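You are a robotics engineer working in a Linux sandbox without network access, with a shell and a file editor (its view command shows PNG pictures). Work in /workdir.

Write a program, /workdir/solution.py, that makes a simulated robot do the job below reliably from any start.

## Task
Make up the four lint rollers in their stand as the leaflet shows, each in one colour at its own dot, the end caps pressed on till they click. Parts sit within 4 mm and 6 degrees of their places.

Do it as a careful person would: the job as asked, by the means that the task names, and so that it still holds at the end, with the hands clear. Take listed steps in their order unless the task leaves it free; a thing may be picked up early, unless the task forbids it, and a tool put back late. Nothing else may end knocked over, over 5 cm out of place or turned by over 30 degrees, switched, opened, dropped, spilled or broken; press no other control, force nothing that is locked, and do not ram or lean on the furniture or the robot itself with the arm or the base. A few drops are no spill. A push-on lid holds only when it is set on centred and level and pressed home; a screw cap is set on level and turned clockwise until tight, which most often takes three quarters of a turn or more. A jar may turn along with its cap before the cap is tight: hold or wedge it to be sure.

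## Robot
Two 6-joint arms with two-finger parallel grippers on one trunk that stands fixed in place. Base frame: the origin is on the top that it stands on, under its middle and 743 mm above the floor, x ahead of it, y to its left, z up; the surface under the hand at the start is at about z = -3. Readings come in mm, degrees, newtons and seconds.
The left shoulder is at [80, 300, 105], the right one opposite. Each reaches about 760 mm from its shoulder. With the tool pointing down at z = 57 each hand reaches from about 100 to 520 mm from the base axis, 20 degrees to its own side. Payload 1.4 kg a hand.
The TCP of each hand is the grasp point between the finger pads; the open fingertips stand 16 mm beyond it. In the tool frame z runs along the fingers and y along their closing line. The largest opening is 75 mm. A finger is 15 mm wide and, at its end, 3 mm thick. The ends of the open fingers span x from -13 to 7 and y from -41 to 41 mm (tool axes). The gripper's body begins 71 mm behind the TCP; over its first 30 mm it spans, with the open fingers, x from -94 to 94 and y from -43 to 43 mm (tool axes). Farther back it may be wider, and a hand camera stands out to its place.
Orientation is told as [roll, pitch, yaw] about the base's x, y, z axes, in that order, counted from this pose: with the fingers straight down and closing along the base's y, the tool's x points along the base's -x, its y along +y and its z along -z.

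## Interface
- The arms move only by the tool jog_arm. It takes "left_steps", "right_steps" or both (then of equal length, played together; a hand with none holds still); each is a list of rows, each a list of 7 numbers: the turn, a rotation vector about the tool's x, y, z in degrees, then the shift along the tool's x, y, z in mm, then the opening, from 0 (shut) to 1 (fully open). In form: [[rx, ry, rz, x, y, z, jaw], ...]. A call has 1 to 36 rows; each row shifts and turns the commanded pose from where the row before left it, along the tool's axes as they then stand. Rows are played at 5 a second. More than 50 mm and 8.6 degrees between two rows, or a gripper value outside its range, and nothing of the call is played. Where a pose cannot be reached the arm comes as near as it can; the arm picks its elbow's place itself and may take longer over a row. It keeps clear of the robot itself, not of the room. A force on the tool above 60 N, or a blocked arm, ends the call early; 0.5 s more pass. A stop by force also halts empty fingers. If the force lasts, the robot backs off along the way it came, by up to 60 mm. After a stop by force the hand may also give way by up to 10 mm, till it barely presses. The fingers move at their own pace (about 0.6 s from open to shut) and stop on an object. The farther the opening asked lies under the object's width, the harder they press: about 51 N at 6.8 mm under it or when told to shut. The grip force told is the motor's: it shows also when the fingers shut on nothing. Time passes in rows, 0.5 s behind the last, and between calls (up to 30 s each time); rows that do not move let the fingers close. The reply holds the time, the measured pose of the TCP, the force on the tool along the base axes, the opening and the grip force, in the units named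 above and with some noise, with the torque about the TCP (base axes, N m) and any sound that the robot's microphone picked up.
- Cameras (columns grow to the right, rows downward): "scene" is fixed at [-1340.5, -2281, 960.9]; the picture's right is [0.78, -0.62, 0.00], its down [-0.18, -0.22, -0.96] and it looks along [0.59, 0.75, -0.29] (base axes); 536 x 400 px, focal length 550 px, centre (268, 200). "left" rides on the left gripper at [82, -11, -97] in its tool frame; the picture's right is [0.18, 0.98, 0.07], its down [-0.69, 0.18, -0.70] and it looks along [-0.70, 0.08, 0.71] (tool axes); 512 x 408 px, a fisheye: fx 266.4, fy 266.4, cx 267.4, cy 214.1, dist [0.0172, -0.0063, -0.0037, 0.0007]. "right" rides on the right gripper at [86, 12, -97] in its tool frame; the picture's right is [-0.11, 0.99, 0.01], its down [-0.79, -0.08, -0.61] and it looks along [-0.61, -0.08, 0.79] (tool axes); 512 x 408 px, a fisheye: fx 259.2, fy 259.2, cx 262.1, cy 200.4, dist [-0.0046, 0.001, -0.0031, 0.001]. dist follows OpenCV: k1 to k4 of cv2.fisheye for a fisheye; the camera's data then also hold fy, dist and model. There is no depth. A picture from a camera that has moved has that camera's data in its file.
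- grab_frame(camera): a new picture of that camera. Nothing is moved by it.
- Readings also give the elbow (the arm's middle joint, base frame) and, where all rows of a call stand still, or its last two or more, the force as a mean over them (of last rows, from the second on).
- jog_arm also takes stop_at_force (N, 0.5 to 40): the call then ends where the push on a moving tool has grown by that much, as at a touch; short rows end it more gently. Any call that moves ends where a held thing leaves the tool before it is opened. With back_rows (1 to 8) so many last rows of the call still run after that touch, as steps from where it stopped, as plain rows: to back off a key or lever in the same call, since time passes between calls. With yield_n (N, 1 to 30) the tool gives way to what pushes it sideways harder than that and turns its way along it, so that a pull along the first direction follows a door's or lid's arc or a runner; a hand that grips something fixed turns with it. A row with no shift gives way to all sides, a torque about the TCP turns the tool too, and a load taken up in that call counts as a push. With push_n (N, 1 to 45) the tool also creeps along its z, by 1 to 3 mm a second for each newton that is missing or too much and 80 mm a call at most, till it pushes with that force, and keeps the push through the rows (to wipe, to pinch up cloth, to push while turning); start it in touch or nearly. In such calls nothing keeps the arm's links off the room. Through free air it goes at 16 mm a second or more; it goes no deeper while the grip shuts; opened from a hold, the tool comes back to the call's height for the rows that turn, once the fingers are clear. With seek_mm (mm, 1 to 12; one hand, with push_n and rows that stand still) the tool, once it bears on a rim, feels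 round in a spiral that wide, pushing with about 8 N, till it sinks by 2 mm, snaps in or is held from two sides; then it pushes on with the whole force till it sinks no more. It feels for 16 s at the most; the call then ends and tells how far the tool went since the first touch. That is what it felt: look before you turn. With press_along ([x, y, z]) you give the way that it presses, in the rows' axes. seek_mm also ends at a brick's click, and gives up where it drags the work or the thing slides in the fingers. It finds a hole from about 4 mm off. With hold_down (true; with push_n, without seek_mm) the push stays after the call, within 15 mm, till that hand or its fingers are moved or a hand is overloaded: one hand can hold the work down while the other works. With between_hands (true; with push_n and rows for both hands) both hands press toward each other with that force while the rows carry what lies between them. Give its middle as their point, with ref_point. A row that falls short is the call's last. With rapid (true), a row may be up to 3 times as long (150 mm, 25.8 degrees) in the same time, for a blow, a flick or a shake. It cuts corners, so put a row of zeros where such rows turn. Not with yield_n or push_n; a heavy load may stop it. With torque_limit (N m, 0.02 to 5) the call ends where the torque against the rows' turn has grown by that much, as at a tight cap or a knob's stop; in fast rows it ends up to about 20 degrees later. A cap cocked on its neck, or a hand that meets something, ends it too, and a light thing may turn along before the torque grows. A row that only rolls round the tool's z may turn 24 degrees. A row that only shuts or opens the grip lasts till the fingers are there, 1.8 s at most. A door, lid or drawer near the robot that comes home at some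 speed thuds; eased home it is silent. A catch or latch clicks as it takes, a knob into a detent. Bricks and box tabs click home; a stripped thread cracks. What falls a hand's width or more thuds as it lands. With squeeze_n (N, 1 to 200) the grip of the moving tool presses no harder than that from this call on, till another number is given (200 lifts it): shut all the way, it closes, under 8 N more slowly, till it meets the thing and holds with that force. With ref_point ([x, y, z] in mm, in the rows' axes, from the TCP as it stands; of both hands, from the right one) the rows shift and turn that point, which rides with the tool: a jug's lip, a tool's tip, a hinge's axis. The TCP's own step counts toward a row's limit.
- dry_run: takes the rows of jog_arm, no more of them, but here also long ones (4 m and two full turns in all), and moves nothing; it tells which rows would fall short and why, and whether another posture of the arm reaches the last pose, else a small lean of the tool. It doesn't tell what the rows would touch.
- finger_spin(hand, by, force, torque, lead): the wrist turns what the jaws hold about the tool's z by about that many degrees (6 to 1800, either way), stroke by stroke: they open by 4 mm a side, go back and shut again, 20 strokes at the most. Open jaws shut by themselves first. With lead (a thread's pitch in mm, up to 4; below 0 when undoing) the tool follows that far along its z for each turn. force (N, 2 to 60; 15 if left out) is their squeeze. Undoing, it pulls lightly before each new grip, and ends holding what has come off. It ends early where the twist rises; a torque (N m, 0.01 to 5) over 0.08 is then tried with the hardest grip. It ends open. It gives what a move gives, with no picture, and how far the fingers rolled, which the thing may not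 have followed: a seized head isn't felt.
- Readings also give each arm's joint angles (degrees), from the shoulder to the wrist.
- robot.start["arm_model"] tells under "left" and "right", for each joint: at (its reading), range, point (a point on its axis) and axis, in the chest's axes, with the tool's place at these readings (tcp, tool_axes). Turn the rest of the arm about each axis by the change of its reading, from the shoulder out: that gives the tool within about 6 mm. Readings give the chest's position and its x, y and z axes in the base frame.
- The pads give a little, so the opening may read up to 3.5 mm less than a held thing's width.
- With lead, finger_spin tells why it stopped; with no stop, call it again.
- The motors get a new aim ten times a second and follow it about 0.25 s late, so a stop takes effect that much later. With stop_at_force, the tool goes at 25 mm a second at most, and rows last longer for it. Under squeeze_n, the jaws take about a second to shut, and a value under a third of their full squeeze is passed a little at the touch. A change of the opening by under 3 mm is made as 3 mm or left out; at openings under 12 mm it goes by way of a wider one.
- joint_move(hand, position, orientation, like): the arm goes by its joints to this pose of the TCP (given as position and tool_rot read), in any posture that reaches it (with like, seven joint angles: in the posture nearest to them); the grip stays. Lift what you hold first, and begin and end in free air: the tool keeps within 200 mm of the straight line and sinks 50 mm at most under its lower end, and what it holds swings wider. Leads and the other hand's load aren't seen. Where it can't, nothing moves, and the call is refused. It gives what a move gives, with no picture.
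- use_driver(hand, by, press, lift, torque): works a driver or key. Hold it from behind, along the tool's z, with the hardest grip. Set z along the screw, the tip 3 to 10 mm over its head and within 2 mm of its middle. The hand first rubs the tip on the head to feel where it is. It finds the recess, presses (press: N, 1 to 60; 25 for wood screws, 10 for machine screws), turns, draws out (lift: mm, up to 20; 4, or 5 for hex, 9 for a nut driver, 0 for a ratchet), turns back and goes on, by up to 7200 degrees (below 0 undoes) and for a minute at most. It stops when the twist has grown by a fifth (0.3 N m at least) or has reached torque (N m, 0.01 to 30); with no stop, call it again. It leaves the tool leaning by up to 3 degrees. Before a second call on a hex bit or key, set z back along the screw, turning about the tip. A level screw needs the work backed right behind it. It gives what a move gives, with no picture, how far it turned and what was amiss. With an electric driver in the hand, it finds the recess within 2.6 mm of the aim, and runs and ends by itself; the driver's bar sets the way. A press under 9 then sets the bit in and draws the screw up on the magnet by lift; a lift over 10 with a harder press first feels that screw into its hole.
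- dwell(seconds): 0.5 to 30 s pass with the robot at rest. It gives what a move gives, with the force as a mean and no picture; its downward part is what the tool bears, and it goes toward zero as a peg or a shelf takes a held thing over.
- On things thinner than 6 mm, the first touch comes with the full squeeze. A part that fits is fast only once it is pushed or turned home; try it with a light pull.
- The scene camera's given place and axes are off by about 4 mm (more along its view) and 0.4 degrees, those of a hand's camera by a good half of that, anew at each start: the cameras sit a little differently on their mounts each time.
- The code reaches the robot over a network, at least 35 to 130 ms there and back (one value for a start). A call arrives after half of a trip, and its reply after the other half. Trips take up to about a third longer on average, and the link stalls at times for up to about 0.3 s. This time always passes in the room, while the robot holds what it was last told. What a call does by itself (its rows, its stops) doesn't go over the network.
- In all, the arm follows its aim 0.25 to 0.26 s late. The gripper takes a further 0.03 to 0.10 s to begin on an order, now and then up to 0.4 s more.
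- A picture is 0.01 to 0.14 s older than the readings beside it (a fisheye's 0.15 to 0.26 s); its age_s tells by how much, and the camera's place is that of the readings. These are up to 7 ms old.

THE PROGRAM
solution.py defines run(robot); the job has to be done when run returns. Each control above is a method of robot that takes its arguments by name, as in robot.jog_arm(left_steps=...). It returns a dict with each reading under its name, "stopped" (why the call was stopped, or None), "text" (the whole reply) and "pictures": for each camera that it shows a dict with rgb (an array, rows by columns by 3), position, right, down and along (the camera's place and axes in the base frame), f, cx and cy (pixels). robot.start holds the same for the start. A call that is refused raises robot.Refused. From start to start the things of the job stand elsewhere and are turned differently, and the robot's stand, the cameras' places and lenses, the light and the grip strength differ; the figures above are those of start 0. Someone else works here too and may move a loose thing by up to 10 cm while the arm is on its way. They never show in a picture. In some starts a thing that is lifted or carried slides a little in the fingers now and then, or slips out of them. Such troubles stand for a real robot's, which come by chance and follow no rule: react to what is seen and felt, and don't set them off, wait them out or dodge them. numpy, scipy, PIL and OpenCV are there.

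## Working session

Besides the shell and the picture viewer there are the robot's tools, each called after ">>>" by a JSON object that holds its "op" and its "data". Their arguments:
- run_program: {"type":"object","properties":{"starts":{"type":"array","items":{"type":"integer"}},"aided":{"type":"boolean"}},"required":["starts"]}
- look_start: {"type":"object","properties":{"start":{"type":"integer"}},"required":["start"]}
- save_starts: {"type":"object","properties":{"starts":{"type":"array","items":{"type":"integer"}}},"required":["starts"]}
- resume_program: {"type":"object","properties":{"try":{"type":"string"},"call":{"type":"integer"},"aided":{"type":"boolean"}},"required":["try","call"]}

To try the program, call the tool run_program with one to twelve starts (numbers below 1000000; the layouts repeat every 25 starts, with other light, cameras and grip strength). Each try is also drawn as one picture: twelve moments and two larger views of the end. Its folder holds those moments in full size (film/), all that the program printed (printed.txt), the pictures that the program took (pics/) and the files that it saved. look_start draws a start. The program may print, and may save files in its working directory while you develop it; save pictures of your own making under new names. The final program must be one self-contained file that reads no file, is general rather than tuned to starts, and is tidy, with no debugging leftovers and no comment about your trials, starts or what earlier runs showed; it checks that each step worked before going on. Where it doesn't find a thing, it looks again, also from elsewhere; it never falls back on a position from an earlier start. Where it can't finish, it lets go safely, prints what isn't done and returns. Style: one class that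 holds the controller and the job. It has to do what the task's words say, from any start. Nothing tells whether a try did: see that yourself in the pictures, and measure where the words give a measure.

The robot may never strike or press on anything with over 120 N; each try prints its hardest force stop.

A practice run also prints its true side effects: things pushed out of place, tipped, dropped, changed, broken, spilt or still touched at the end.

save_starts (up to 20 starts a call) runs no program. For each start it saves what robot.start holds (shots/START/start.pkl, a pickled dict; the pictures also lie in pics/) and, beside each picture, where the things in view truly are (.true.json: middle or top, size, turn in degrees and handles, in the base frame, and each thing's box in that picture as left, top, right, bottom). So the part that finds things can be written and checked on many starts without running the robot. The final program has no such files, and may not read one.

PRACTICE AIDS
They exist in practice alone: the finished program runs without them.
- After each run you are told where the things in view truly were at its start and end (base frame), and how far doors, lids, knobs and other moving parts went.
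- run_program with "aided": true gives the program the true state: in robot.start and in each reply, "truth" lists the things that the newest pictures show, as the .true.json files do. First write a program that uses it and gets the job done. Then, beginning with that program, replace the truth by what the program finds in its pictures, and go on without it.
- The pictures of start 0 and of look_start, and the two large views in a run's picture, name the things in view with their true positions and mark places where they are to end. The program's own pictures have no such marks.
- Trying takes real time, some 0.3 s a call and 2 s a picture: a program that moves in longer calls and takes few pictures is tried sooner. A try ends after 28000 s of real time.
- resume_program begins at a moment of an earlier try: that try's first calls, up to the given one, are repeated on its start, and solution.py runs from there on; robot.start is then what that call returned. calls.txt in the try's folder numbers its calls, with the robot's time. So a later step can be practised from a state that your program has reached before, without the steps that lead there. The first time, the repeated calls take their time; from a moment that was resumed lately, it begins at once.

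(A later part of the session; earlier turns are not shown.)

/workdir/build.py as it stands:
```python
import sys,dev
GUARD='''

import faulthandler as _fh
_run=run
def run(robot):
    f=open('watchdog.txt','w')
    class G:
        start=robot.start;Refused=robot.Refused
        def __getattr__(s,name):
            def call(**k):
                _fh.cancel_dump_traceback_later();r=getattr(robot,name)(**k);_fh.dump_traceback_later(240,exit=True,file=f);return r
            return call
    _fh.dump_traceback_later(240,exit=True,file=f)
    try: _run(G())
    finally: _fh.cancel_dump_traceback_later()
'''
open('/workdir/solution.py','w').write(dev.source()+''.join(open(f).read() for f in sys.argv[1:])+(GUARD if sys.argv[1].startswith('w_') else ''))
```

```bash
cd /workdir && cat src/e_plan.py
```

```text
    # ------------------------------------------------------------------------------------------ planning

    def part(self, kind, colour):
        return next(thing for thing in self.things if (thing.kind, thing.colour) == (kind, colour))

    def roller(self, carrier):
        """A handle and the parts on it; nothing for any other carrier."""
        return [thing for thing in self.things
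                if carrier and carrier.kind == "handle" and (thing is carrier or thing.parent is carrier)]

    def seat(self, kind, colour):
        """Where this kind of part belongs on the roller of a colour, and how far above that it starts to engage."""
        if kind == "handle":
            place = socket_place(self.stand.order.index(colour)) + Z * SEAT_HEIGHT[kind]
            parent, rest = self.stand, "socketed"
        else:
            place, parent, rest = Z * SEAT_HEIGHT[kind], self.part("handle", colour), "threaded"
        return Record(name=(kind, colour), parent=parent, rest=rest, place=place, entry=ENTRY[kind] * self.scale)

    def seat_pose(self, seat):
        if seat.parent is None:
            return seat.place + Z * self.bench, seat.axes
        p, R = self.pose(seat.parent)
        return p + R @ seat.place * self.scale, R

    def way_up(self, seat):
        """The direction from which a part comes to a seat."""
        return self.seat_pose(seat)[1][:, 2] if seat.entry else Z

    @staticmethod
    def bench_seat(rest, place, axes):
        return Record(name=None, parent=None, rest=rest, place=place, axes=axes, entry=0)

    def present_seat(self, thing):
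        return self.seat(*thing.seat) if thing.seat else self.bench_seat(thing.rest, thing.p - Z * self.bench, thing.R)

    def occupant(self, kind, colour):
        return next((thing for thing in self.located() if thing.seat == (kind, colour)), None)

    def bare_spots(self, offsets, radius):
        """Spots of the bench, the best first, that have this much room round each of some offsets from them."""
        points = BENCH_GRID[::10, ::10].reshape(-1, 1, 3) + offsets
        bare = on_map(cv2.blur(self.bare, (35, 35)), points).min(1) > 0.6
        points = points[bare & (np.abs(points[:, 0] - offsets[0] - X * 300) < [220, 300, 1]).all(1)]
        spots = points[:, 0] - offsets[0]
        room = np.min([distance(points + Z * (self.bench + 5), *shape)
                       for distance, shape, _ in self.surroundings(self.arms["left"]).shapes], (0, 2))
        chosen = []
        for i in np.argsort(length(spots - X * 300) / 8 - np.minimum(room, 100)):
            if room[i] > radius and all(length(spots[i] - spot) > 55 for spot in chosen):
                chosen.append(spots[i])
        return chosen

    def free_sockets(self):
        return [self.seat("handle", colour) for colour in COLOURS if not self.occupant("handle", colour)]

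    def spare_seats(self, thing):
        """Where a part can wait for another grip: a handle in a free socket, any other part standing on the bench.

        What isn't upright may also be laid on its side, by way of which a cap is turned over, or upside down.
        """
        kind, upright = thing.kind, self.pose(thing)[1][2, 2]
        room, height = RADIUS[kind] + 18, HEIGHT[kind] * self.scale
        spots = [] if kind == "handle" else self.bare_spots([0 * Z], room)[:12]
        seats = [self.bench_seat("standing", spot, np.eye(3)) for spot in spots]
        seats += self.free_sockets() if kind == "handle" else []
        for R in turn(2, np.arange(0, 360, 30)) @ turn(1, LYING_SLANT) if upright < 0.9 or not seats else []:
            line = np.outer(np.linspace(0, height, 8) - min(GRIP_BULGE * self.scale, height), R[:, 2])
            seats += [self.bench_seat("lying", spot + line[0] + Z * (RADIUS[kind] * self.scale + 1), R)
                      for spot in self.bare_spots(line * [1, 1, 0], room)[:1 if kind == "handle" else 4]]
        return seats + [self.bench_seat("lying", spot + Z * height, turn(1, 180)) for spot in spots if upright < -0.5]

    def grips(self, thing):
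        """Ways to hold a part: tool poses in its frame, with its width there and how awkward each is."""
        kind, upright, ways = thing.kind, self.pose(thing)[1][2, 2], []
        if kind in DISCS:
            for lean in [-25, -18, -10, 0, *range(10, 50, 5)] + [-45, -38, 50, 60, 75, 90] * int(upright < 0.9):
                ahead, _, up = tool_axes(0, lean)
                pinch = [1.5 + lean / 9, 0, min(16, 23 - lean / 7)]
                point = Z * (HEIGHT[kind] / 5 - np.min(FINGER[0] @ up)) - X * (ahead @ pinch)
                ways.append((point, lean, RADIUS[kind], abs(lean - 35) / 60))
                if upright < -0.5 and -25 <= lean <= 50:
                    ways.append((Z * HEIGHT[kind] * self.scale - point, lean - 180, RADIUS[kind], 0))
            ways += [(Z * HEIGHT[kind] / 2 - 10 * tool_axes(0, lean)[:, 2], lean, RADIUS[kind], 1)
                     for lean in (-120, -105, -90, -75, -60, 105, 120, 135) if abs(upright) < 0.9]
        elif kind == "handle":
            for height, radius, cost in ((GRIP_BULGE, RADIUS[kind], 0), (112, ROD_RADIUS, 0.7),
                                         (185, ROD_RADIUS, 1.2)):
                ways += [(Z * height * self.scale - 6 * tool_axes(0, lean)[:, 2], lean, radius, cost)
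                         for lean in (-105, -90, -75, -60, *range(20, 105, 5), 115, 130)]
        else:
            leans = [-20, 0, 20, 32, 42, 50, 58, 65, 72] + [-80, -65, -52, -42, 81, 90] * int(upright < 0.9)
            ways = [(Z * height * self.scale, lean, RADIUS[kind], abs(height - 55) / 70 + abs(lean - 45) / 80)
                    for height in (45, 60, 75, 90) for lean in leans]
        points, leans, radii, costs = map(np.array, zip(*ways))
        return Record(p=points, R=tool_axes(0 * leans, leans), width=2 * radii * self.scale, cost=costs)

    def rate(self, arm, p, R, opening, near):
        """Merit and postures of candidate motions, each a row of points with one rotation; -inf if impossible."""
        q = joint_angles(arm, p, R[..., None, :, :])
        room = joint_room(arm, q).min(-1)
        merit, able = np.full(room.shape, -np.inf), (room > -2) & (np.abs(R[..., 2, 1]) < 0.35)
        if able.any():
            balls, around = gripper_balls(min(opening, FULL_OPENING), arm.mount[0]), self.surroundings(arm, near, [])
            gap = self.clearance(arm, q[able].reshape(-1, 6), balls, around, True).reshape(able.sum(), -1).min(1)
            twist = np.abs(q[able][:, 0, 4:]) @ [1 / 200, 1 / 400] + 30 * R[able][:, 2, 1] ** 2
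            ease = 1.5 * np.sqrt(np.clip(gap / 16, 0, 1)) + 0.8 * np.sqrt(np.clip(room[able] / 10, 0, 1)) - twist
            cramped = np.maximum([3 - gap, 1 - room[able], (STRETCHED - q[able][..., 2].min(1)) / 20], 0).sum(0)
            failed = sum(np.exp(-(length(q[able][:, 0] - posture) / 18) ** 2) for posture in arm.failures)
            merit[able] = np.where(gap > -2, ease - cramped - failed, -np.inf)
        return merit, q

    @staticmethod
    def approaches(arm, p, axis, step):
        """Frames round a part's axis; the first has a level y, for an upright part across the arm's line of reach."""
        return frames_about(axis, p - FOOT[arm.hand] - Z * p[2] if abs(axis[2]) > 0.99 else -Z, step)

    def pickings(self, arm, thing, grips):
        """For each grip, the best way for an arm to take a part where it now rests; some may be taken by either end."""
        p, R = self.pose(thing)
        ends = [1] if thing.kind in ("handle", "cap") else [end for end in (1, -1) if end * R[2, 2] > -0.7]
        frames = np.vstack([self.approaches(arm, p, end * R[:, 2], 10) for end in ends])
        upended = np.repeat(ends, 36) < 0
        feet = p + np.outer(upended, R[:, 2]) * HEIGHT[thing.kind] * self.scale
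        points, tools = feet + np.einsum("fij,gj->gfi", frames, grips.p), frames @ grips.R[:, None]
        back = tools[..., 2] * BACK_OFF[thing.kind]
        motions = np.stack([points, points - back / 2, points - back, points + Z * LIFT / 2, points + Z * LIFT], 2)
        merit, q = self.rate(arm, motions, tools, grips.width.max() + GRASP_ROOM, [thing.slot])
        return [Record(merit=merit[g, f] - grips.cost[g], postures=q[g, f], width=grips.width[g], upended=upended[f],
                       p=(points[g, f] - p) @ R, R=R.T @ tools[g, f]) for g, f in enumerate(merit.argmax(1))]

    def placings(self, arm, thing, grips, seat, step=6):
        """For each grip, the best way for an arm to bring a part to a seat and to leave it, backward or upward.

        Where the hand can't go all the way down, the part slides the last bit by itself.
        """
        p, R = self.seat_pose(seat)
        frames = self.approaches(arm, p, R[:, 2], step)
        points, tools = p + np.einsum("fij,gj->gfi", frames, grips.p), frames @ grips.R[:, None]
        near = [other.slot for other in [thing] + self.roller(seat.parent)]
        slides, best = SLIDES[thing.kind] if seat.entry else [0], [Record(merit=-np.inf)] * len(points)
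        for upward, slide in product((False, True), slides):
            cost = (slide - slides[0]) / 25 + 0.8 * upward
            if max(placing.merit for placing in best) + cost > 3.3:
                continue
            lowest, away = points + Z * slide, (Z if upward else -tools[..., 2]) * BACK_OFF[thing.kind]
            way_down = np.linspace(lowest, points + Z * (seat.entry + ARRIVAL[thing.kind]), 4, axis=2)
            motions = np.concatenate([way_down, np.stack([lowest + away / 2, lowest + away], 2)], 2)
            merit, q = self.rate(arm, motions, tools, grips.width.max() + RELEASE_ROOM, near)
            for g, f in enumerate(merit.argmax(1)):
                if merit[g, f] - cost > best[g].merit:
                    best[g] = Record(merit=merit[g, f] - cost, postures=q[g, f], R=tools[g, f], slide=slide,
                                     upward=upward)
        return best

    def placing_as_held(self, arm, seat):
        axis = arm.held.R[:, 2]
        R = frames_about(axis, np.cross(Y, axis), 360)[0]
        grip = Record(p=-arm.held.p[None] @ R, R=R.T[None], width=np.array([arm.width]))
        return self.placings(arm, arm.held, grip, seat, step=2)[0]

    def best_pressing(self, cap):
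        """The arm and the way to press on a cap that load the wrist least and leave its joints room to push."""
        top = self.pose(cap)[0] + Z * HEIGHT["cap"] * self.scale
        R = tool_axes(*np.mgrid[0:360:5, 10:64:2].reshape(2, -1))
        motions = (top - R @ FINGERTIPS)[:, None] + np.outer([0, 28], Z)
        near = [thing.slot for thing in self.roller(cap.parent)]
        ways = []
        for arm in self.arms.values():
            merit, q = self.rate(arm, motions, R, 0, near)
            for i in np.flatnonzero(merit > -np.inf):
                lead = deflection(arm_chain(arm, q[i, 0]), top, -Z * 30)
                lack = max(q[i, 0, 3] + lead[3] - JOINT_STOPS[1, 3], 0)
                ways.append((merit[i] - length(lead) / 8 - lack / 3, arm, Record(R=R[i], postures=q[i])))
        if not ways:
            raise RuntimeError(f"neither arm can press on the {cap.colour} cap")
        return max(ways, key=lambda way: way[0])[1:]

    def elbow_room(self, p, R):
        """How far each socket is from the nearer of the arms' columns, for one or many poses of the stand."""
        return np.min([[length((p + R @ socket_place(i) * self.scale - foot)[..., :2]) for i in range(4)]
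                       for foot in FOOT.values()], 0)

    def dragged(self, socket, shift):
        """The stand's pose(s) when it is dragged by a socket at one end: it swings about a point toward the other."""
        p, R = self.pose(self.stand)
        lever = 1.67 * socket[0] * R[:, 0]
        axes = turn(2, np.degrees(np.arctan2(np.cross(lever, shift)[..., 2], (lever + shift) @ lever))) @ R
        return p + R @ socket + shift - axes @ socket, axes

    def best_drag(self, socket):
        """The shift of a socket that gives the arms room, while the stand stays near its place and meets nothing."""
        shifts = np.mgrid[-72:73:6, -72:73:6, :1].reshape(3, -1).T
        p, R = self.dragged(socket, shifts * np.linspace(0, 1, 4)[:, None, None])
        plate = np.array(list(product(np.linspace(-1, 1, 17), (-1, 0, 1), [1]))) * STAND_HALF * self.scale
        points = p[:, :, None] + plate @ R.swapaxes(2, 3)
        self.stand.rest = None
        shapes = self.surroundings(self.arms["left"]).shapes
        self.stand.rest = "standing"
        gaps = np.array([distance(points, *shape).min(2) for distance, shape, _ in shapes])
        allowed = ((gaps >= np.minimum(gaps[:, :1] - 1, 10)).all((0, 1)) & (length(p[-1] - p[0]) < 36)
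                   & (angle_between(R[-1, ..., 0], R[0, ..., 0]) < 20))
        merit = (np.minimum(self.elbow_room(p[-1], R[-1]).min(0), ELBOW_ROOM + 32) - length(shifts) / 10
                 - np.sum(np.maximum(35 - gaps[:, -1], 0) ** 2, 0) / 50)
        return shifts[np.where(allowed, merit, -np.inf).argmax()]

    def best_pinching(self, socket):
        """The arm and the tool's rotation, in the stand's frame, with which to pinch a socket and drag the stand."""
        axes, ways = tool_axes(*np.mgrid[0:360:5, 0:40:5].reshape(2, -1)), []
        stages = self.pose(self.stand), self.dragged(socket, self.best_drag(socket))
        for arm in self.arms.values():
            (first, q), (last, _) = (self.rate(arm, p + R @ socket + np.outer([0, LIFT], Z), R @ axes,
                                               2 * RADIUS["socket"] + GRASP_ROOM, [self.stand.slot]) for p, R in stages)
            i = np.argmax(first + last)
            ways.append((first[i] + last[i], arm, Record(R=axes[i], postures=q[i])))
        if max(way[0] for way in ways) == -np.inf:
            raise RuntimeError("neither arm can slide the stand")
        return max(ways, key=lambda way: way[0])[1:]

    def best_move(self, things, seat):
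        """The best way to bring one of some like parts to a seat with one grip; None if there is none."""
        grips, moves = self.grips(things[0]), []
        for arm in self.arms.values():
            pickings = [self.pickings(arm, thing, grips) for thing in things]
            able = np.flatnonzero(np.max([[picking.merit for picking in row] for row in pickings], 0) > -np.inf)
            if len(able):
                placings = self.placings(arm, things[0], Record(p=grips.p[able], R=grips.R[able], width=grips.width),
                                         seat)
                moves += [Record(merit=row[g].merit + placing.merit, arm=arm, thing=thing, seat=seat, picking=row[g],
                                 placing=placing) for thing, row in zip(things, pickings)
                          for g, placing in zip(able, placings)]
        return max((move for move in moves if move.merit > -np.inf), key=lambda move: move.merit, default=None)

    def best_relay(self, thing, goal):
        """The best move to a spare seat from which a part can go on toward its goal; None if there is none."""
        relays, before = [], dict(vars(thing))
        for seat in self.spare_seats(thing):
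            lying = seat.rest == "lying"
            move = not (lying and any(relay.seat.entry and relay.merit > -1 for relay in relays)) and self.best_move(
                [thing], seat)
            if move:
                thing.parent, thing.rest, (thing.p, thing.R) = None, seat.rest, self.seat_pose(seat)
                onward = [self.best_move([thing], stage) for stage in [goal] + lying * self.free_sockets()]
                vars(thing).update(before)
                if any(onward) or thing.rest == "lying":
                    then = max((step.merit for step in onward if step), default=move.merit - 12)
                    move.merit = min(move.merit, then) - 1 - 2.5 * lying
                    relays.append(move)
        return max(relays, key=lambda move: move.merit, default=None)

    def next_move(self, kind, colours):
        """What to move next so that the rollers of these colours get their part of this kind."""
        direct, awkward = [], []
        free = [colour for colour in colours if not self.occupant(kind, colour)]
        for colour in free or colours:
            things = [thing for thing in self.located() if thing.kind == kind
                      and (thing.colour == colour or (thing.colour == "grey" and not thing.seat))]
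            move = self.best_move(things, self.seat(kind, colour)) if free else None
            direct += [move] if move else []
            awkward += [] if move and move.merit > EASY else [(thing, colour, move) for thing in things]
        easy = [move for move in direct if move.merit > EASY]
        if kind != "handle" and easy:
            return min(easy, key=lambda move: move.merit)
        for thing, colour, move in awkward:
            relay = self.best_relay(thing, self.seat(kind, colour))
            if relay and (not move or relay.merit > move.merit):
                return relay
            if move and thing.seat:
                return move
        fair = [move for move in direct if move.merit > 0]
        if fair:
            return max(fair, key=lambda move: (bool(move.thing.seat),
                                               length(self.seat_pose(move.seat)[0] - SHOULDER[move.arm.hand])))
        for thing, colour, move in awkward:
            move = (not move or move.picking.merit < 0) and self.clearing_move(thing) or move
            if move:
                return move
        raise RuntimeError(f"neither arm can bring the {thing.colour} {kind} to its place")

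    def clearing_move(self, thing):
        """A move that takes away a part that stands in the way of this one; None if there is none."""
        p = self.pose(thing)[0]
        others = [other for other in self.located() if other.rest == "standing" and other.kind in ORDER
                  and other is not thing and length(other.p - p) < 170]
        for other in sorted(others, key=lambda other: length(other.p - p) - HEIGHT[other.kind]):
            for seat in self.spare_seats(other):
                move = length(seat.place - p) > 170 and self.best_move([other], seat)
                if move and move.merit > 0:
                    return move
        return None
```

```bash
cd /workdir && cat w_dev.py && cat mk.sh ed.py && grep -n -E 'MOVE|SETB|!!|DROP|FOUND' runs/032_start30/log.txt | tail -30 | cut -c1-200; tail -30 runs/032_start30/printed.txt | cut -c1-200
```

```text
import pickle,time,traceback,os
np.set_printoptions(precision=2,suppress=True,linewidth=200)
GONE=set();DEAD=set();TRIES=[];CAP=2400;DR=[];SETBACKS=3;RESUME=None;DROP=0;DROPPED=set();DRNG=np.random.default_rng()
class Proxy:
    def __init__(s,robot): s.r=robot;s.n=0;s.start=robot.start;s.Refused=robot.Refused
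    def __getattr__(s,name):
        def call(**k):
            s.n+=1
            if s.n>CAP: raise ValueError('call cap')
            r=getattr(s.r,name)(**k)
            extra=[l for l in r['text'].split('\n') if l and not l.startswith(('t:','left_','right_','chest','left joints','right joints','stops so'))] if name!='grab_frame' else []
            if extra: P('  !!',name,*extra)
            return r
        return call
def P(*a): print(RB.n,*a,file=LOG,flush=True)
def nm(t): return t.colour[0]+t.kind+(str(t.slot//6%4) if t.colour=='grey' else '')
class Dev(RollerJob):
    def picture(s,arm):
        pic=s.robot.grab_frame(camera=arm.hand)['pictures'][arm.hand];rb=s.robot;s.robot=Record(grab_frame=lambda camera:{'pictures':{camera:pic}})
        v=super().picture(arm);s.robot=rb;v.n=RB.n
        if len(SV)<22 and not RESUME:
            SV.append(dict(h=arm.hand,r=s.reading,pic=pic,slack=arm.slack))
            if len(SV)==22: pickle.dump(dict(log=SV,start=RB.start),open('log.pkl','wb'))
        else: pickle.dump((s.state(False),arm.hand,pic),open('v%04d.pkl'%RB.n,'wb'))
        return v
    def state(s,full=True): return {k:v for k,v in vars(s).items() if k!='robot' and (full or k not in('bare','foreign'))}
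    def survey(s):
        if RESUME:
            return
        super().survey();P('SURVEY bench %.1f scale %.3f'%(s.bench,s.scale),'missing',[nm(t) for t in s.things if not t.rest])
    def study(s,v):
        super().study(v);h=[a.held for a in s.arms.values() if a.held]
        P('  look',v.arm.hand,'seen',sum(x is True for x in v.seen.values()),'missed',*[nm(t) for t in s.things if v.seen.get(t.slot) is False],
          *([('| held',v.seen[h[0].slot]),h[0].p,h[0].R[:,2]] if h else []));return v
    def carry_out(s,m):
        pickle.dump(s.state(),open('c%04d.pkl'%RB.n,'wb'))
        P('MOVE t=%.0f real=%.0f'%(s.reading['t'],time.time()-T0),nm(m.thing),m.arm.hand,m.seat.name or m.seat.place,'merit %.1f lean %.0f h %.0f slide %d'%(m.merit,angle_between(m.picking.R[:,2],-Z),m.picking.p[2],m.placing.slide),m.thing.p.round(),m.placing.postures[0].round())
        try: super().carry_out(m)
        except RuntimeError as e: P('SETBACK',e,[f.name for f in traceback.extract_tb(e.__traceback__)]);raise
        P(' placed',*s.offset_from(m.seat,m.thing),'tilt %.1f'%angle_between(s.pose(m.thing)[1][:,2],Z))
    def drive(s,arm,path,free=True):
        t=arm.held
        if DROP and t and free and len(path)>=9 and t.slot not in DROPPED:
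            DROPPED.add(t.slot)
            if DRNG.random()<DROP*dict(handle=.6,ring=.7,core=.8,refill=.8,cap=1)[t.kind]:
                k=DRNG.integers(4,min(len(path)-2,11));P('DROP',nm(t),arm_chain(arm,path[k+1]).p.round());jog=RB.r.jog_arm;jaw=min(arm.width+14,75)/75
                def drop(**kw):
                    for r in kw[arm.hand+'_steps'][k:]: r[6]=jaw
                    RB.n+=1;return jog(**kw)
                RB.jog_arm=drop
                try: super().drive(arm,path[:k+4],False)
                finally: del RB.jog_arm
                s.set_jaws(arm,0)
        q0=arm.q.copy();super().drive(arm,path,free);DR.append((RB.n,arm.hand,arm.held and arm.held.kind,free,q0,path[-1]-s.joint_errors(arm,path[-1]),arm.command.copy(),arm.q.copy()))
    def locate_missing(s,views):
        m=s.missing();super().locate_missing(views)
        if len(m)<8: P('FOUND',*[(nm(t),t.rest,*([(s.middle(t)-Z*s.bench).round(),t.R[:,2]] if t.rest else [])) for t in m])
    def search(s,*a):
        try: super().search(*a)
        except RuntimeError as e:
            P('SETBACK',e,[f.name for f in traceback.extract_tb(e.__traceback__)])
            if not str(e).startswith('not found'): raise
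            for t in s.missing(): P('FOUND GIVE UP',nm(t));GONE.add(t.slot);DEAD.add(t.colour)
    def lacking(s,kind): return [c for c in super().lacking(kind) if c not in DEAD]
    def missing(s,*k): return [t for t in super().missing(*k) if t.slot not in GONE]
    def next_move(s,kind,colours):
        try:
            m=super().next_move(kind,colours);TRIES.append(m.thing.slot)
            if TRIES.count(m.thing.slot)>9: raise RuntimeError('too many tries '+nm(m.thing))
            return m
        except (RuntimeError,IndexError) as e:
            pickle.dump(s.state(),open('c%04d.pkl'%RB.n,'wb'));P('FOUND GIVE UP',kind,colours,e)
            if DROP: DEAD.update([m.thing.colour] if 'tries' in str(e) and m.thing.colour!='grey' else colours)
            raise RuntimeError(str(e))
    def slide_stand(s):
        pickle.dump(s.state(),open('c%04d.pkl'%RB.n,'wb'));a=s.pose(s.stand)
        try: super().slide_stand()
        finally: b=s.pose(s.stand);P('FOUND slide',s.elbow_room(*a).round(),s.elbow_room(*b).round(),(b[0]-a[0]).round(),rotation_vector(b[1]@a[1].T)[2].round())
    def stir(s,*a): P(' STIR');super().stir(*a)
    def push_down(s,arm):
        s.pushing=True;r=super().push_down(arm);s.pushing=False;return r
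    def press_on(s,cap):
        pickle.dump(s.state(),open('c%04d.pkl'%RB.n,'wb'));P('PRESS',cap.colour)
        try: super().press_on(cap)
        except RuntimeError as e: P('SETBACK',e,[f.name for f in traceback.extract_tb(e.__traceback__)]);raise
    def play(s,arm,*a,**k):
        super().play(arm,*a,**k)
        if getattr(s,'pushing',0): p,R=s.read_pose(arm.hand);P('   push',(p+R@FINGERTIPS).round(1),s.reading[arm.hand+'_contact_force'],(arm.command-arm.q).round(1),arm.command[3].round())
    def set_jaws(s,arm,*a):
        super().set_jaws(arm,*a);P(' jaws',np.array(a),arm.opening,s.reading[arm.hand+'_gripper_force'])
    def glide(s,arm,p,R,*a,**k):
        super().glide(arm,p,R,*a,**k);P('   glide',p.round(1),'err',(s.pose(arm)[0]-p).round(1),'F',s.reading[arm.hand+'_contact_force'])
    def offset_from(s,seat,thing):
        r=super().offset_from(seat,thing);P('    over mouth %.1f'%(r[0]-seat.entry),r[1][:2]);return r
def run(robot):
    global RB,LOG,SV,T0
    RB,LOG,SV,T0=Proxy(robot),open('log.txt','w'),[],time.time()
    if RESUME:
        import base64,zlib
        j=Dev.__new__(Dev);j.robot=RB;vars(j).update(pickle.loads(zlib.decompress(base64.b64decode(CKPT))));RB.n=int(RESUME[-8:-4])
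        for t in j.things: vars(t).setdefault('last_place',None)
        P('RESUME',[j.read_pose(h)[0]-robot.start[h+'_position'] for h in SIDE if h+'_position' in robot.start])
    else: j=Dev(RB)
    global DRNG;DRNG=np.random.default_rng(int(abs(robot.start['left_position'][0]+robot.start['right_position'][2])*10))
    try: j.run() if hasattr(j,'run') else j.work()
    except Exception as e: P(traceback.format_exc());print('EXC',repr(e))
    pickle.dump(j.state(),open('c%04d.pkl'%RB.n,'wb'));pickle.dump(DR,open('drives.pkl','wb'));P('END real=%.0f'%(time.time()-T0))
#!/bin/bash
# mk.sh [run_start call] : build the logging version, optionally resuming from a checkpoint
cd /workdir; python build.py w_dev.py
[ -n "$1" ] && sed -i "s#RESUME=None#RESUME='/workdir/runs/$1/c$(printf %04d $2).pkl'#" solution.py
[ -n "$1" ] && python -c "import base64,zlib;print('CKPT=%r'%base64.b64encode(zlib.compress(open('runs/$1/c%04d.pkl'%$2,'rb').read())))" >> solution.py
[ -n "$SB" ] && sed -i "s#SETBACKS=3;#SETBACKS=$SB;#" solution.py
[ -n "$DROP" ] && sed -i "s#;DROP=0;#;DROP=$DROP;#" solution.py
python -c "import solution" && grep -o "SETBACKS=[0-9]*;.*" solution.py
import re
def sub(f,a,b,n=1):
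    p='/workdir/src/'+f;s=open(p).read();assert s.count(a)>=1,(f,a);assert n==0 or s.count(a)==n,(f,a,s.count(a));open(p,'w').write(s.replace(a,b))
def fn(f,name,new):
    p='/workdir/src/'+f;s=open(p).read()
    m=re.search(r'^( *)(@staticmethod\n *)?def '+name+r'\(.*\n((\1 +.*)?\n)*',s,re.M);assert m,name
    old=m.group(0);tail=old[len(old.rstrip('\n')):]
    open(p,'w').write(s.replace(old,new.strip('\n')+tail if new else ''))
2:76 MOVE t=82 real=102 ohandle right ('handle', 'orange') merit 3.4 lean 80 h 105 slide 0 [ 191. -418.   19.] [ 71. -12.  66. -40.  40.   9.]
10:89 DROP ohandle [ 373. -307.  232.]
11:91 SETBACK the orange handle has slipped out of the fingers ['carry_out', 'carry_out', 'set_down', 'travel', 'drive', 'set_jaws', 'set_jaws', 'play', 'play']
15:100 FOUND ('ohandle', 'lying', array([ 414., -364.,   23.]), array([ 1.  ,  0.01, -0.01]))
16:100 MOVE t=132 real=155 ohandle right ('handle', 'orange') merit 2.6 lean 90 h 104 slide 0 [ 322. -364.   19.] [ 76.   1.  70. -70.  52.   1.]
19:105 SETBACK the orange handle is not where it was ['carry_out', 'carry_out', 'pick_up']
20:105 MOVE t=141 real=171 ohandle right ('handle', 'orange') merit 1.6 lean 100 h 171 slide 0 [ 325. -355.   21.] [ 74.  -8.  71. -76.  43.  -9.]
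92:171 MOVE t=224 real=270 bhandle right ('handle', 'blue') merit 3.3 lean 80 h 105 slide 0 [ 202. -323.   19.] [ 22. -25.  72. -30. -54. -14.]
127:208 MOVE t=275 real=328 ghandle right ('handle', 'green') merit 3.5 lean 70 h 63 slide 0 [ 185. -470.   19.] [ 66. -28.  70.   2.  59.  39.]
136:223 DROP ghandle [ 338. -338.  194.]
137:225 SETBACK the green handle has slipped out of the fingers ['carry_out', 'carry_out', 'set_down', 'travel', 'drive', 'set_jaws', 'set_jaws', 'play', 'play']
141:234 FOUND ('ghandle', 'lying', array([ 459., -475.,   14.]), array([ 0.8 ,  0.59, -0.04]))
142:234 MOVE t=316 real=373 ghandle right ('handle', 'green') merit 1.7 lean 75 h 63 slide 10 [ 385. -529.   13.] [ 66. -36.  77. -11.  57.  26.]
183:275 MOVE t=366 real=428 rhandle right ('handle', 'red') merit 3.0 lean 70 h 64 slide 0 [ 196. -373.   20.] [ 58. -37.  71.  20.  64.  51.]
192:292 DROP rhandle [ 265. -308.  155.]
193:294 SETBACK the red handle has slipped out of the fingers ['carry_out', 'carry_out', 'set_down', 'travel', 'drive', 'set_jaws', 'set_jaws', 'play', 'play']
197:307 FOUND ('rhandle', 'lying', array([ 303., -299.,   21.]), array([0.61, 0.79, 0.  ]))
198:307 MOVE t=420 real=475 rhandle right ('handle', 'red') merit 3.1 lean 65 h 64 slide 0 [ 247. -372.   17.] [-13. -37.  68.  23. -58. -48.]
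229:343 MOVE t=474 real=535 bring left ('ring', 'blue') merit 3.1 lean 30 h 19 slide 30 [382. -51.  -5.] [-59.  17.  -5.  49.   5.   6.]
238:359 DROP bring [336.  64. 298.]
239:361 SETBACK the blue ring has slipped out of the fingers ['carry_out', 'carry_out', 'set_down', 'travel', 'drive', 'set_jaws', 'set_jaws', 'play', 'play']
244:373 FOUND ('bring', 'standing', array([375.,  22.,   5.]), array([-0.,  0.,  1.]))
245:373 MOVE t=519 real=574 bring right ('ring', 'blue') merit 3.0 lean 45 h 18 slide 10 [375.  22.  -4.] [ 58. -17.  38.  33.  27.  32.]
281:410 MOVE t=567 real=626 rring right ('ring', 'red') merit 3.4 lean 35 h 19 slide 30 [ 388. -133.   -4.] [ 20. -33.  39.  50.  -0.   0.]
289:424 DROP rring [ 375. -302.  334.]
290:426 SETBACK the red ring has slipped out of the fingers ['carry_out', 'carry_out', 'set_down', 'travel', 'drive', 'set_jaws', 'set_jaws', 'play', 'play']
294:435 FOUND ('rring', 'standing', array([ 434., -273.,    5.]), array([-0., -0.,  1.]))
295:435 MOVE t=608 real=662 rring right ('ring', 'red') merit 3.3 lean 45 h 18 slide 10 [ 434. -273.   -4.] [  9. -41.  50.  40. -20. -21.]
333:473 MOVE t=654 real=716 oring left ('ring', 'orange') merit 3.4 lean 45 h 18 slide 10 [ 364. -205.   -4.] [-54.  -9.  34.  21.   1.   0.]
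528:648 SETBACK the orange ring does not go on ['carry_out', 'carry_out', 'set_down', 'engage']
Setback: there is no place to set down the orange ring
Setback: there is no place to set down the orange ring
Setback: there is no place to set down the orange ring
Setback: there is no place to set down the orange ring
Setback: there is no place to set down the orange ring
Setback: there is no place to set down the orange ring
Setback: there is no place to set down the orange ring
Setback: there is no place to set down the orange ring
Setback: there is no place to set down the orange ring
Setback: there is no place to set down the orange ring
Setback: there is no place to set down the orange ring
Setback: there is no place to set down the orange ring
Setback: there is no place to set down the orange ring
Setback: there is no place to set down the orange ring
Setback: there is no place to set down the orange ring
Setback: there is no place to set down the orange ring
Setback: there is no place to set down the orange ring
Setback: there is no place to set down the orange ring
Setback: there is no place to set down the orange ring
Setback: there is no place to set down the orange ring
Setback: there is no place to set down the orange ring
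Setback: there is no place to set down the orange ring
Setback: there is no place to set down the orange ring
Setback: there is no place to set down the orange ring
Setback: there is no place to set down the orange ring
Setback: there is no place to set down the orange ring
Setback: there is no place to set down the orange ring
While clearing away: there is no place to set down the orange ring
While clearing away: there is no place to set down the orange ring
Not done: no ring at orange, green; no core at red, orange, green, blue; no refill at red, orange, green, blue; no cap at red, orange, green, blue
```

```bash
cd /workdir && sed -n 333,440p runs/032_start30/log.txt | cut -c1-170; echo ...; sed -n 510,535p runs/032_start30/log.txt | cut -c1-170
```

```text
473 MOVE t=654 real=716 oring left ('ring', 'orange') merit 3.4 lean 45 h 18 slide 10 [ 364. -205.   -4.] [-54.  -9.  34.  21.   1.   0.]
479   look left seen 5 missed
480    glide [ 366.1 -188.5   23.8] err [-0.1  0.  -1. ] F [-4.9, 6.1, -0.2]
482   look left seen 4 missed
483    glide [ 364.5 -198.2   13.9] err [ 2.1 -0.9  1.5] F [-1.5, 2.4, 0.0]
484    glide [ 364.5 -198.2   13.9] err [ 0.7  0.7 -0.1] F [2.3, -2.8, 0.2]
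485  jaws [ 0 30] 44.8 28.1
486    glide [ 364.1 -195.8   58.6] err [-1.2  0.2  0.8] F [0.2, 0.7, -1.8]
488   look left seen 6 missed ('| held', True) [ 5.17  0.18 18.24] [-0.69 -0.01 -0.72]
493   look left seen 13 missed ('| held', True) [ 6.45  0.32 24.11] [-0.81 -0.01 -0.59]
494    glide [262.3  13.1 231.9] err [-0.7  1.6 -0.7] F [1.2, -2.0, 2.3]
496   look left seen 13 missed ('| held', True) [ 6.93  0.11 23.38] [-0.81 -0.01 -0.59]
497   look right seen 12 missed ('| held', None) [ 6.92  0.11 23.38] [-0.81 -0.01 -0.59]
498    glide [266.   15.  233.8] err [-2.5  0.2 -2.6] F [-1.6, 2.0, -3.5]
499    glide [262.8  12.6 225.8] err [ 0.9  0.7 -0.3] F [0.8, 0.8, 1.5]
499     over mouth 2.8 [0.99 0.67]
500    glide [266.   15.  233.8] err [-1.5 -1.2  0.5] F [-1.3, 1.1, -2.6]
501    glide [262.4  12.2 225.8] err [ 0.9  0.4 -1. ] F [1.4, -1.6, 1.5]
501     over mouth 1.9 [0.39 0.11]
501     over mouth 1.9 [0.39 0.11]
502    glide [263.3  12.6 211.9] err [ 0.6 -0.3 -0.1] F [0.4, -2.0, 1.5]
502     over mouth -11.1 [ 1.06 -0.22]
503   look left seen 12 missed ('| held', True) [ 6.57  0.09 23.85] [-0.81 -0.   -0.59]
504   look right seen 12 missed ('| held', None) [ 6.56  0.09 23.84] [-0.81 -0.   -0.59]
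504     over mouth -11.8 [ 3.29 -3.95]
505    glide [259.8  16.3 231.5] err [0.7 1.4 0.1] F [-0.2, 0.7, -1.6]
507   look left seen 14 missed ('| held', True) [ 6.86  0.19 23.49] [-0.81  0.   -0.59]
509   look left seen 14 missed ('| held', True) [ 7.14  0.2  23.04] [-0.81  0.01 -0.59]
510   look right seen 12 missed ('| held', None) [ 7.13  0.2  23.04] [-0.81  0.01 -0.59]
511    glide [264.7  11.8 233.8] err [-0.8  0.   0.9] F [-1.1, 2.6, -2.5]
512    glide [261.6   9.4 225.9] err [ 0.  -0.3  1.1] F [2.4, -1.6, 1.9]
512     over mouth 4.1 [ 0.06 -0.23]
512     over mouth 4.1 [ 0.06 -0.23]
513    glide [261.7   9.3 211.9] err [ 2.3 -3.3  8.5] F [0.2, -1.8, 2.4]
513     over mouth -1.9 [ 2.78 -4.02]
514    glide [261.6   9.4 231.9] err [-1.3  0.4  1.2] F [-1.7, 1.6, -2.5]
516   look left seen 13 missed ('| held', True) [ 7.    0.21 23.24] [-0.81  0.01 -0.59]
518   look left seen 13 missed ('| held', True) [ 6.94  0.24 23.31] [-0.81  0.01 -0.59]
519   look right seen 12 missed ('| held', None) [ 6.94  0.24 23.31] [-0.81  0.01 -0.59]
520    glide [265.1  14.6 233.8] err [ 0.3 -0.4 -0.8] F [0.1, -1.7, 1.2]
521    glide [262.   11.6 225.8] err [ 1.7  0.5 -0.2] F [0.9, -2.0, 1.8]
521     over mouth 2.9 [ 1.79 -0.03]
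522    glide [265.1  14.6 233.8] err [-1.1 -0.8  2.1] F [-0.9, 1.3, -3.2]
523    glide [261.1  11.4 225.8] err [1.4 0.2 0.6] F [1.7, -1.0, 2.3]
523     over mouth 3.6 [ 0.52 -0.69]
523     over mouth 3.6 [ 0.52 -0.69]
524    glide [262.5  11.6 211.8] err [ 0.3  0.2 -0.8] F [1.9, -1.9, 1.0]
524     over mouth -11.8 [ 0.78 -0.4 ]
525   look left seen 13 missed ('| held', True) [ 6.63  0.19 23.69] [-0.81  0.01 -0.59]
526   look right seen 12 missed ('| held', None) [ 6.62  0.19 23.68] [-0.81  0.01 -0.59]
526     over mouth -12.4 [ 3.41 -4.02]
527    glide [258.5  16.3 231.5] err [-0.1  0.5 -0.1] F [0.3, 0.3, -2.1]
529   look left seen 13 missed ('| held', True) [ 6.58  0.24 23.72] [-0.81  0.01 -0.59]
531   look left seen 13 missed ('| held', True) [ 6.54  0.28 23.78] [-0.81  0.01 -0.59]
532   look right seen 12 missed ('| held', None) [ 6.53  0.28 23.78] [-0.81  0.01 -0.59]
533    glide [263.7  11.8 234. ] err [-1.4  0.   1. ] F [-2.3, 1.0, -3.5]
534    glide [261.   10.2 226. ] err [ 0.8  0.5 -0.5] F [1.4, -1.6, 1.4]
534     over mouth 2.4 [1.32 1.24]
534     over mouth 2.4 [1.32 1.24]
535    glide [261.9  10.9 212.1] err [ 0.2 -0.5 -0. ] F [2.0, -1.9, 2.1]
535     over mouth -11.0 [1.46 0.72]
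536   look left seen 13 missed ('| held', True) [ 6.17  0.35 24.27] [-0.8   0.02 -0.59]
537   look right seen 12 missed ('| held', None) [ 6.16  0.35 24.27] [-0.8   0.02 -0.59]
537     over mouth -11.3 [ 3.65 -4.05]
538    glide [257.8  15.3 231.6] err [-0.9  0.2 -1.6] F [-0.9, 0.4, -2.0]
540   look left seen 13 missed ('| held', True) [ 5.95  0.73 24.62] [-0.8   0.02 -0.59]
542   look left seen 13 missed ('| held', True) [ 5.69  0.92 24.99] [-0.8   0.02 -0.59]
543   look right seen 12 missed oring ('| held', False) [ 5.69  0.92 24.99] [-0.8   0.02 -0.59]
544    glide [263.2  14.5 234.1] err [-0.9  0.8 -0.4] F [-1.5, 1.6, -2.9]
545    glide [259.1  12.  226.2] err [1.6 1.2 0.4] F [0.3, 0.6, 1.4]
545     over mouth 3.5 [0.65 0.97]
546    glide [263.2  14.5 234.1] err [-2.2 -0.6  0. ] F [-1.5, 1.3, -2.4]
547    glide [258.3  11.4 226.2] err [ 1.5  0.6 -1.3] F [0.6, -1.6, 1.8]
547     over mouth 1.7 [-0.29 -0.07]
547     over mouth 1.7 [-0.29 -0.07]
548    glide [259.8  12.1 212.2] err [ 1.9 -3.2  8.4] F [1.3, -1.7, 2.4]
548     over mouth -2.0 [ 1.91 -3.7 ]
549    glide [260.   12.1 232.2] err [-1.1  0.4  0.1] F [-0.8, 0.9, -3.0]
551   look left seen 13 missed ('| held', True) [ 5.19  1.   25.71] [-0.8   0.02 -0.6 ]
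553   look left seen 13 missed ('| held', True) [ 4.97  1.1  26.04] [-0.8   0.02 -0.6 ]
554   look right seen 12 missed oring ('| held', False) [ 4.97  1.1  26.04] [-0.8   0.02 -0.6 ]
555    glide [262.3  16.3 234.1] err [-1.5 -0.9 -2.2] F [-0.3, 0.2, -3.2]
556    glide [260.   13.3 226.2] err [ 1.4 -0.3 -1. ] F [1.5, -0.6, 1.4]
556     over mouth 2.1 [ 2.29 -0.96]
557    glide [262.3  16.3 234.1] err [-2.5 -1.  -3.5] F [-0.3, 0.9, -1.7]
558    glide [259.3  13.5 226.2] err [-0.6  1.7 -1.7] F [2.1, -1.3, 2.1]
558     over mouth 1.3 [-0.41  1.3 ]
559    glide [262.3  16.3 234.1] err [-1.9 -0.9  1.1] F [-2.0, 1.0, -2.9]
560    glide [260.   12.6 226.2] err [0.6 1.1 0. ] F [0.9, 0.0, 1.4]
560     over mouth 3.0 [ 1.62 -0.25]
560     over mouth 3.0 [ 1.62 -0.25]
561    glide [260.7  13.7 212.1] err [ 2.2 -3.6  8.4] F [0.5, -1.2, 2.6]
561     over mouth -2.0 [ 4.08 -4.37]
562    glide [259.1  13.9 232.2] err [0.2 1.  1.9] F [-1.2, 1.6, -2.6]
564   look left seen 13 missed ('| held', True) [ 5.15  1.52 25.84] [-0.8   0.02 -0.6 ]
566   look left seen 13 missed ('| held', True) [ 5.04  1.69 26.01] [-0.8   0.02 -0.6 ]
567   look right seen 12 missed oring ('| held', False) [ 5.04  1.68 26.01] [-0.8   0.02 -0.6 ]
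568    glide [261.9  15.9 234.1] err [-0.7 -0.3  1.5] F [-2.5, 2.0, -2.7]
569    glide [258.4  14.7 226.2] err [2.5 0.8 0.7] F [1.1, -1.3, 1.5]
569     over mouth 3.7 [2.15 2.01]
570    glide [261.9  15.9 234.1] err [-1.2 -0.5  1.8] F [-1.9, 1.2, -1.6]
571    glide [257.1  14.3 226.2] err [1.7 1.3 0.3] F [1.8, -1.4, 1.1]
571     over mouth 3.4 [0.27 2.11]
571     over mouth 3.4 [0.27 2.11]
572    glide [258.9  15.6 212.1] err [ 2.2 -3.1  7.9] F [0.5, -2.6, 3.1]
572     over mouth -2.5 [ 2.83 -1.43]
573    glide [258.7  13.5 232.2] err [0.6 0.2 0.1] F [-1.0, 1.9, -2.6]
575   look left seen 13 missed ('| held', True) [ 5.45  1.91 25.42] [-0.8   0.02 -0.59]
...
635     over mouth 4.6 [-1.37 -0.04]
635     over mouth 4.6 [-1.37 -0.04]
636    glide [256.6  14.1 212.1] err [ 1.9 -2.6  7.8] F [1.4, -1.4, 2.3]
636     over mouth -2.7 [ 0.83 -3.01]
637    glide [257.8  14.  232.1] err [-1.1 -0.2 -0.1] F [-1.6, 2.0, -3.0]
639   look left seen 13 missed ('| held', True) [ 4.4   1.38 26.83] [-0.8   0.03 -0.59]
641   look left seen 13 missed ('| held', True) [ 4.21  1.42 27.13] [-0.8   0.03 -0.59]
642   look right seen 12 missed ('| held', None) [ 4.21  1.41 27.13] [-0.8   0.03 -0.59]
643    glide [260.7  17.2 234.1] err [-0.   0.5  0.5] F [-1.6, 1.5, -2.5]
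644    glide [259.4  14.4 226.1] err [1.4 0.5 1.8] F [1.2, -0.8, 1.3]
644     over mouth 4.9 [3.22 0.03]
645    glide [260.7  17.2 234.1] err [-1.5 -1.   2. ] F [0.1, 2.5, -2.1]
646    glide [258.7  14.2 226.1] err [ 0.6 -0.3 -0.5] F [0.9, -0.6, 1.5]
646     over mouth 2.5 [ 1.7  -1.01]
646     over mouth 2.5 [ 1.7  -1.01]
647    glide [259.3  13.9 212.1] err [ 1.8 -3.   8.1] F [0.7, -1.8, 3.0]
647     over mouth -2.3 [ 3.72 -4.43]
648    glide [257.5  14.8 245.1] err [0.  1.3 1.4] F [0.1, 2.7, -2.6]
648 SETBACK the orange ring does not go on ['carry_out', 'carry_out', 'set_down', 'engage']
650 END real=981
```

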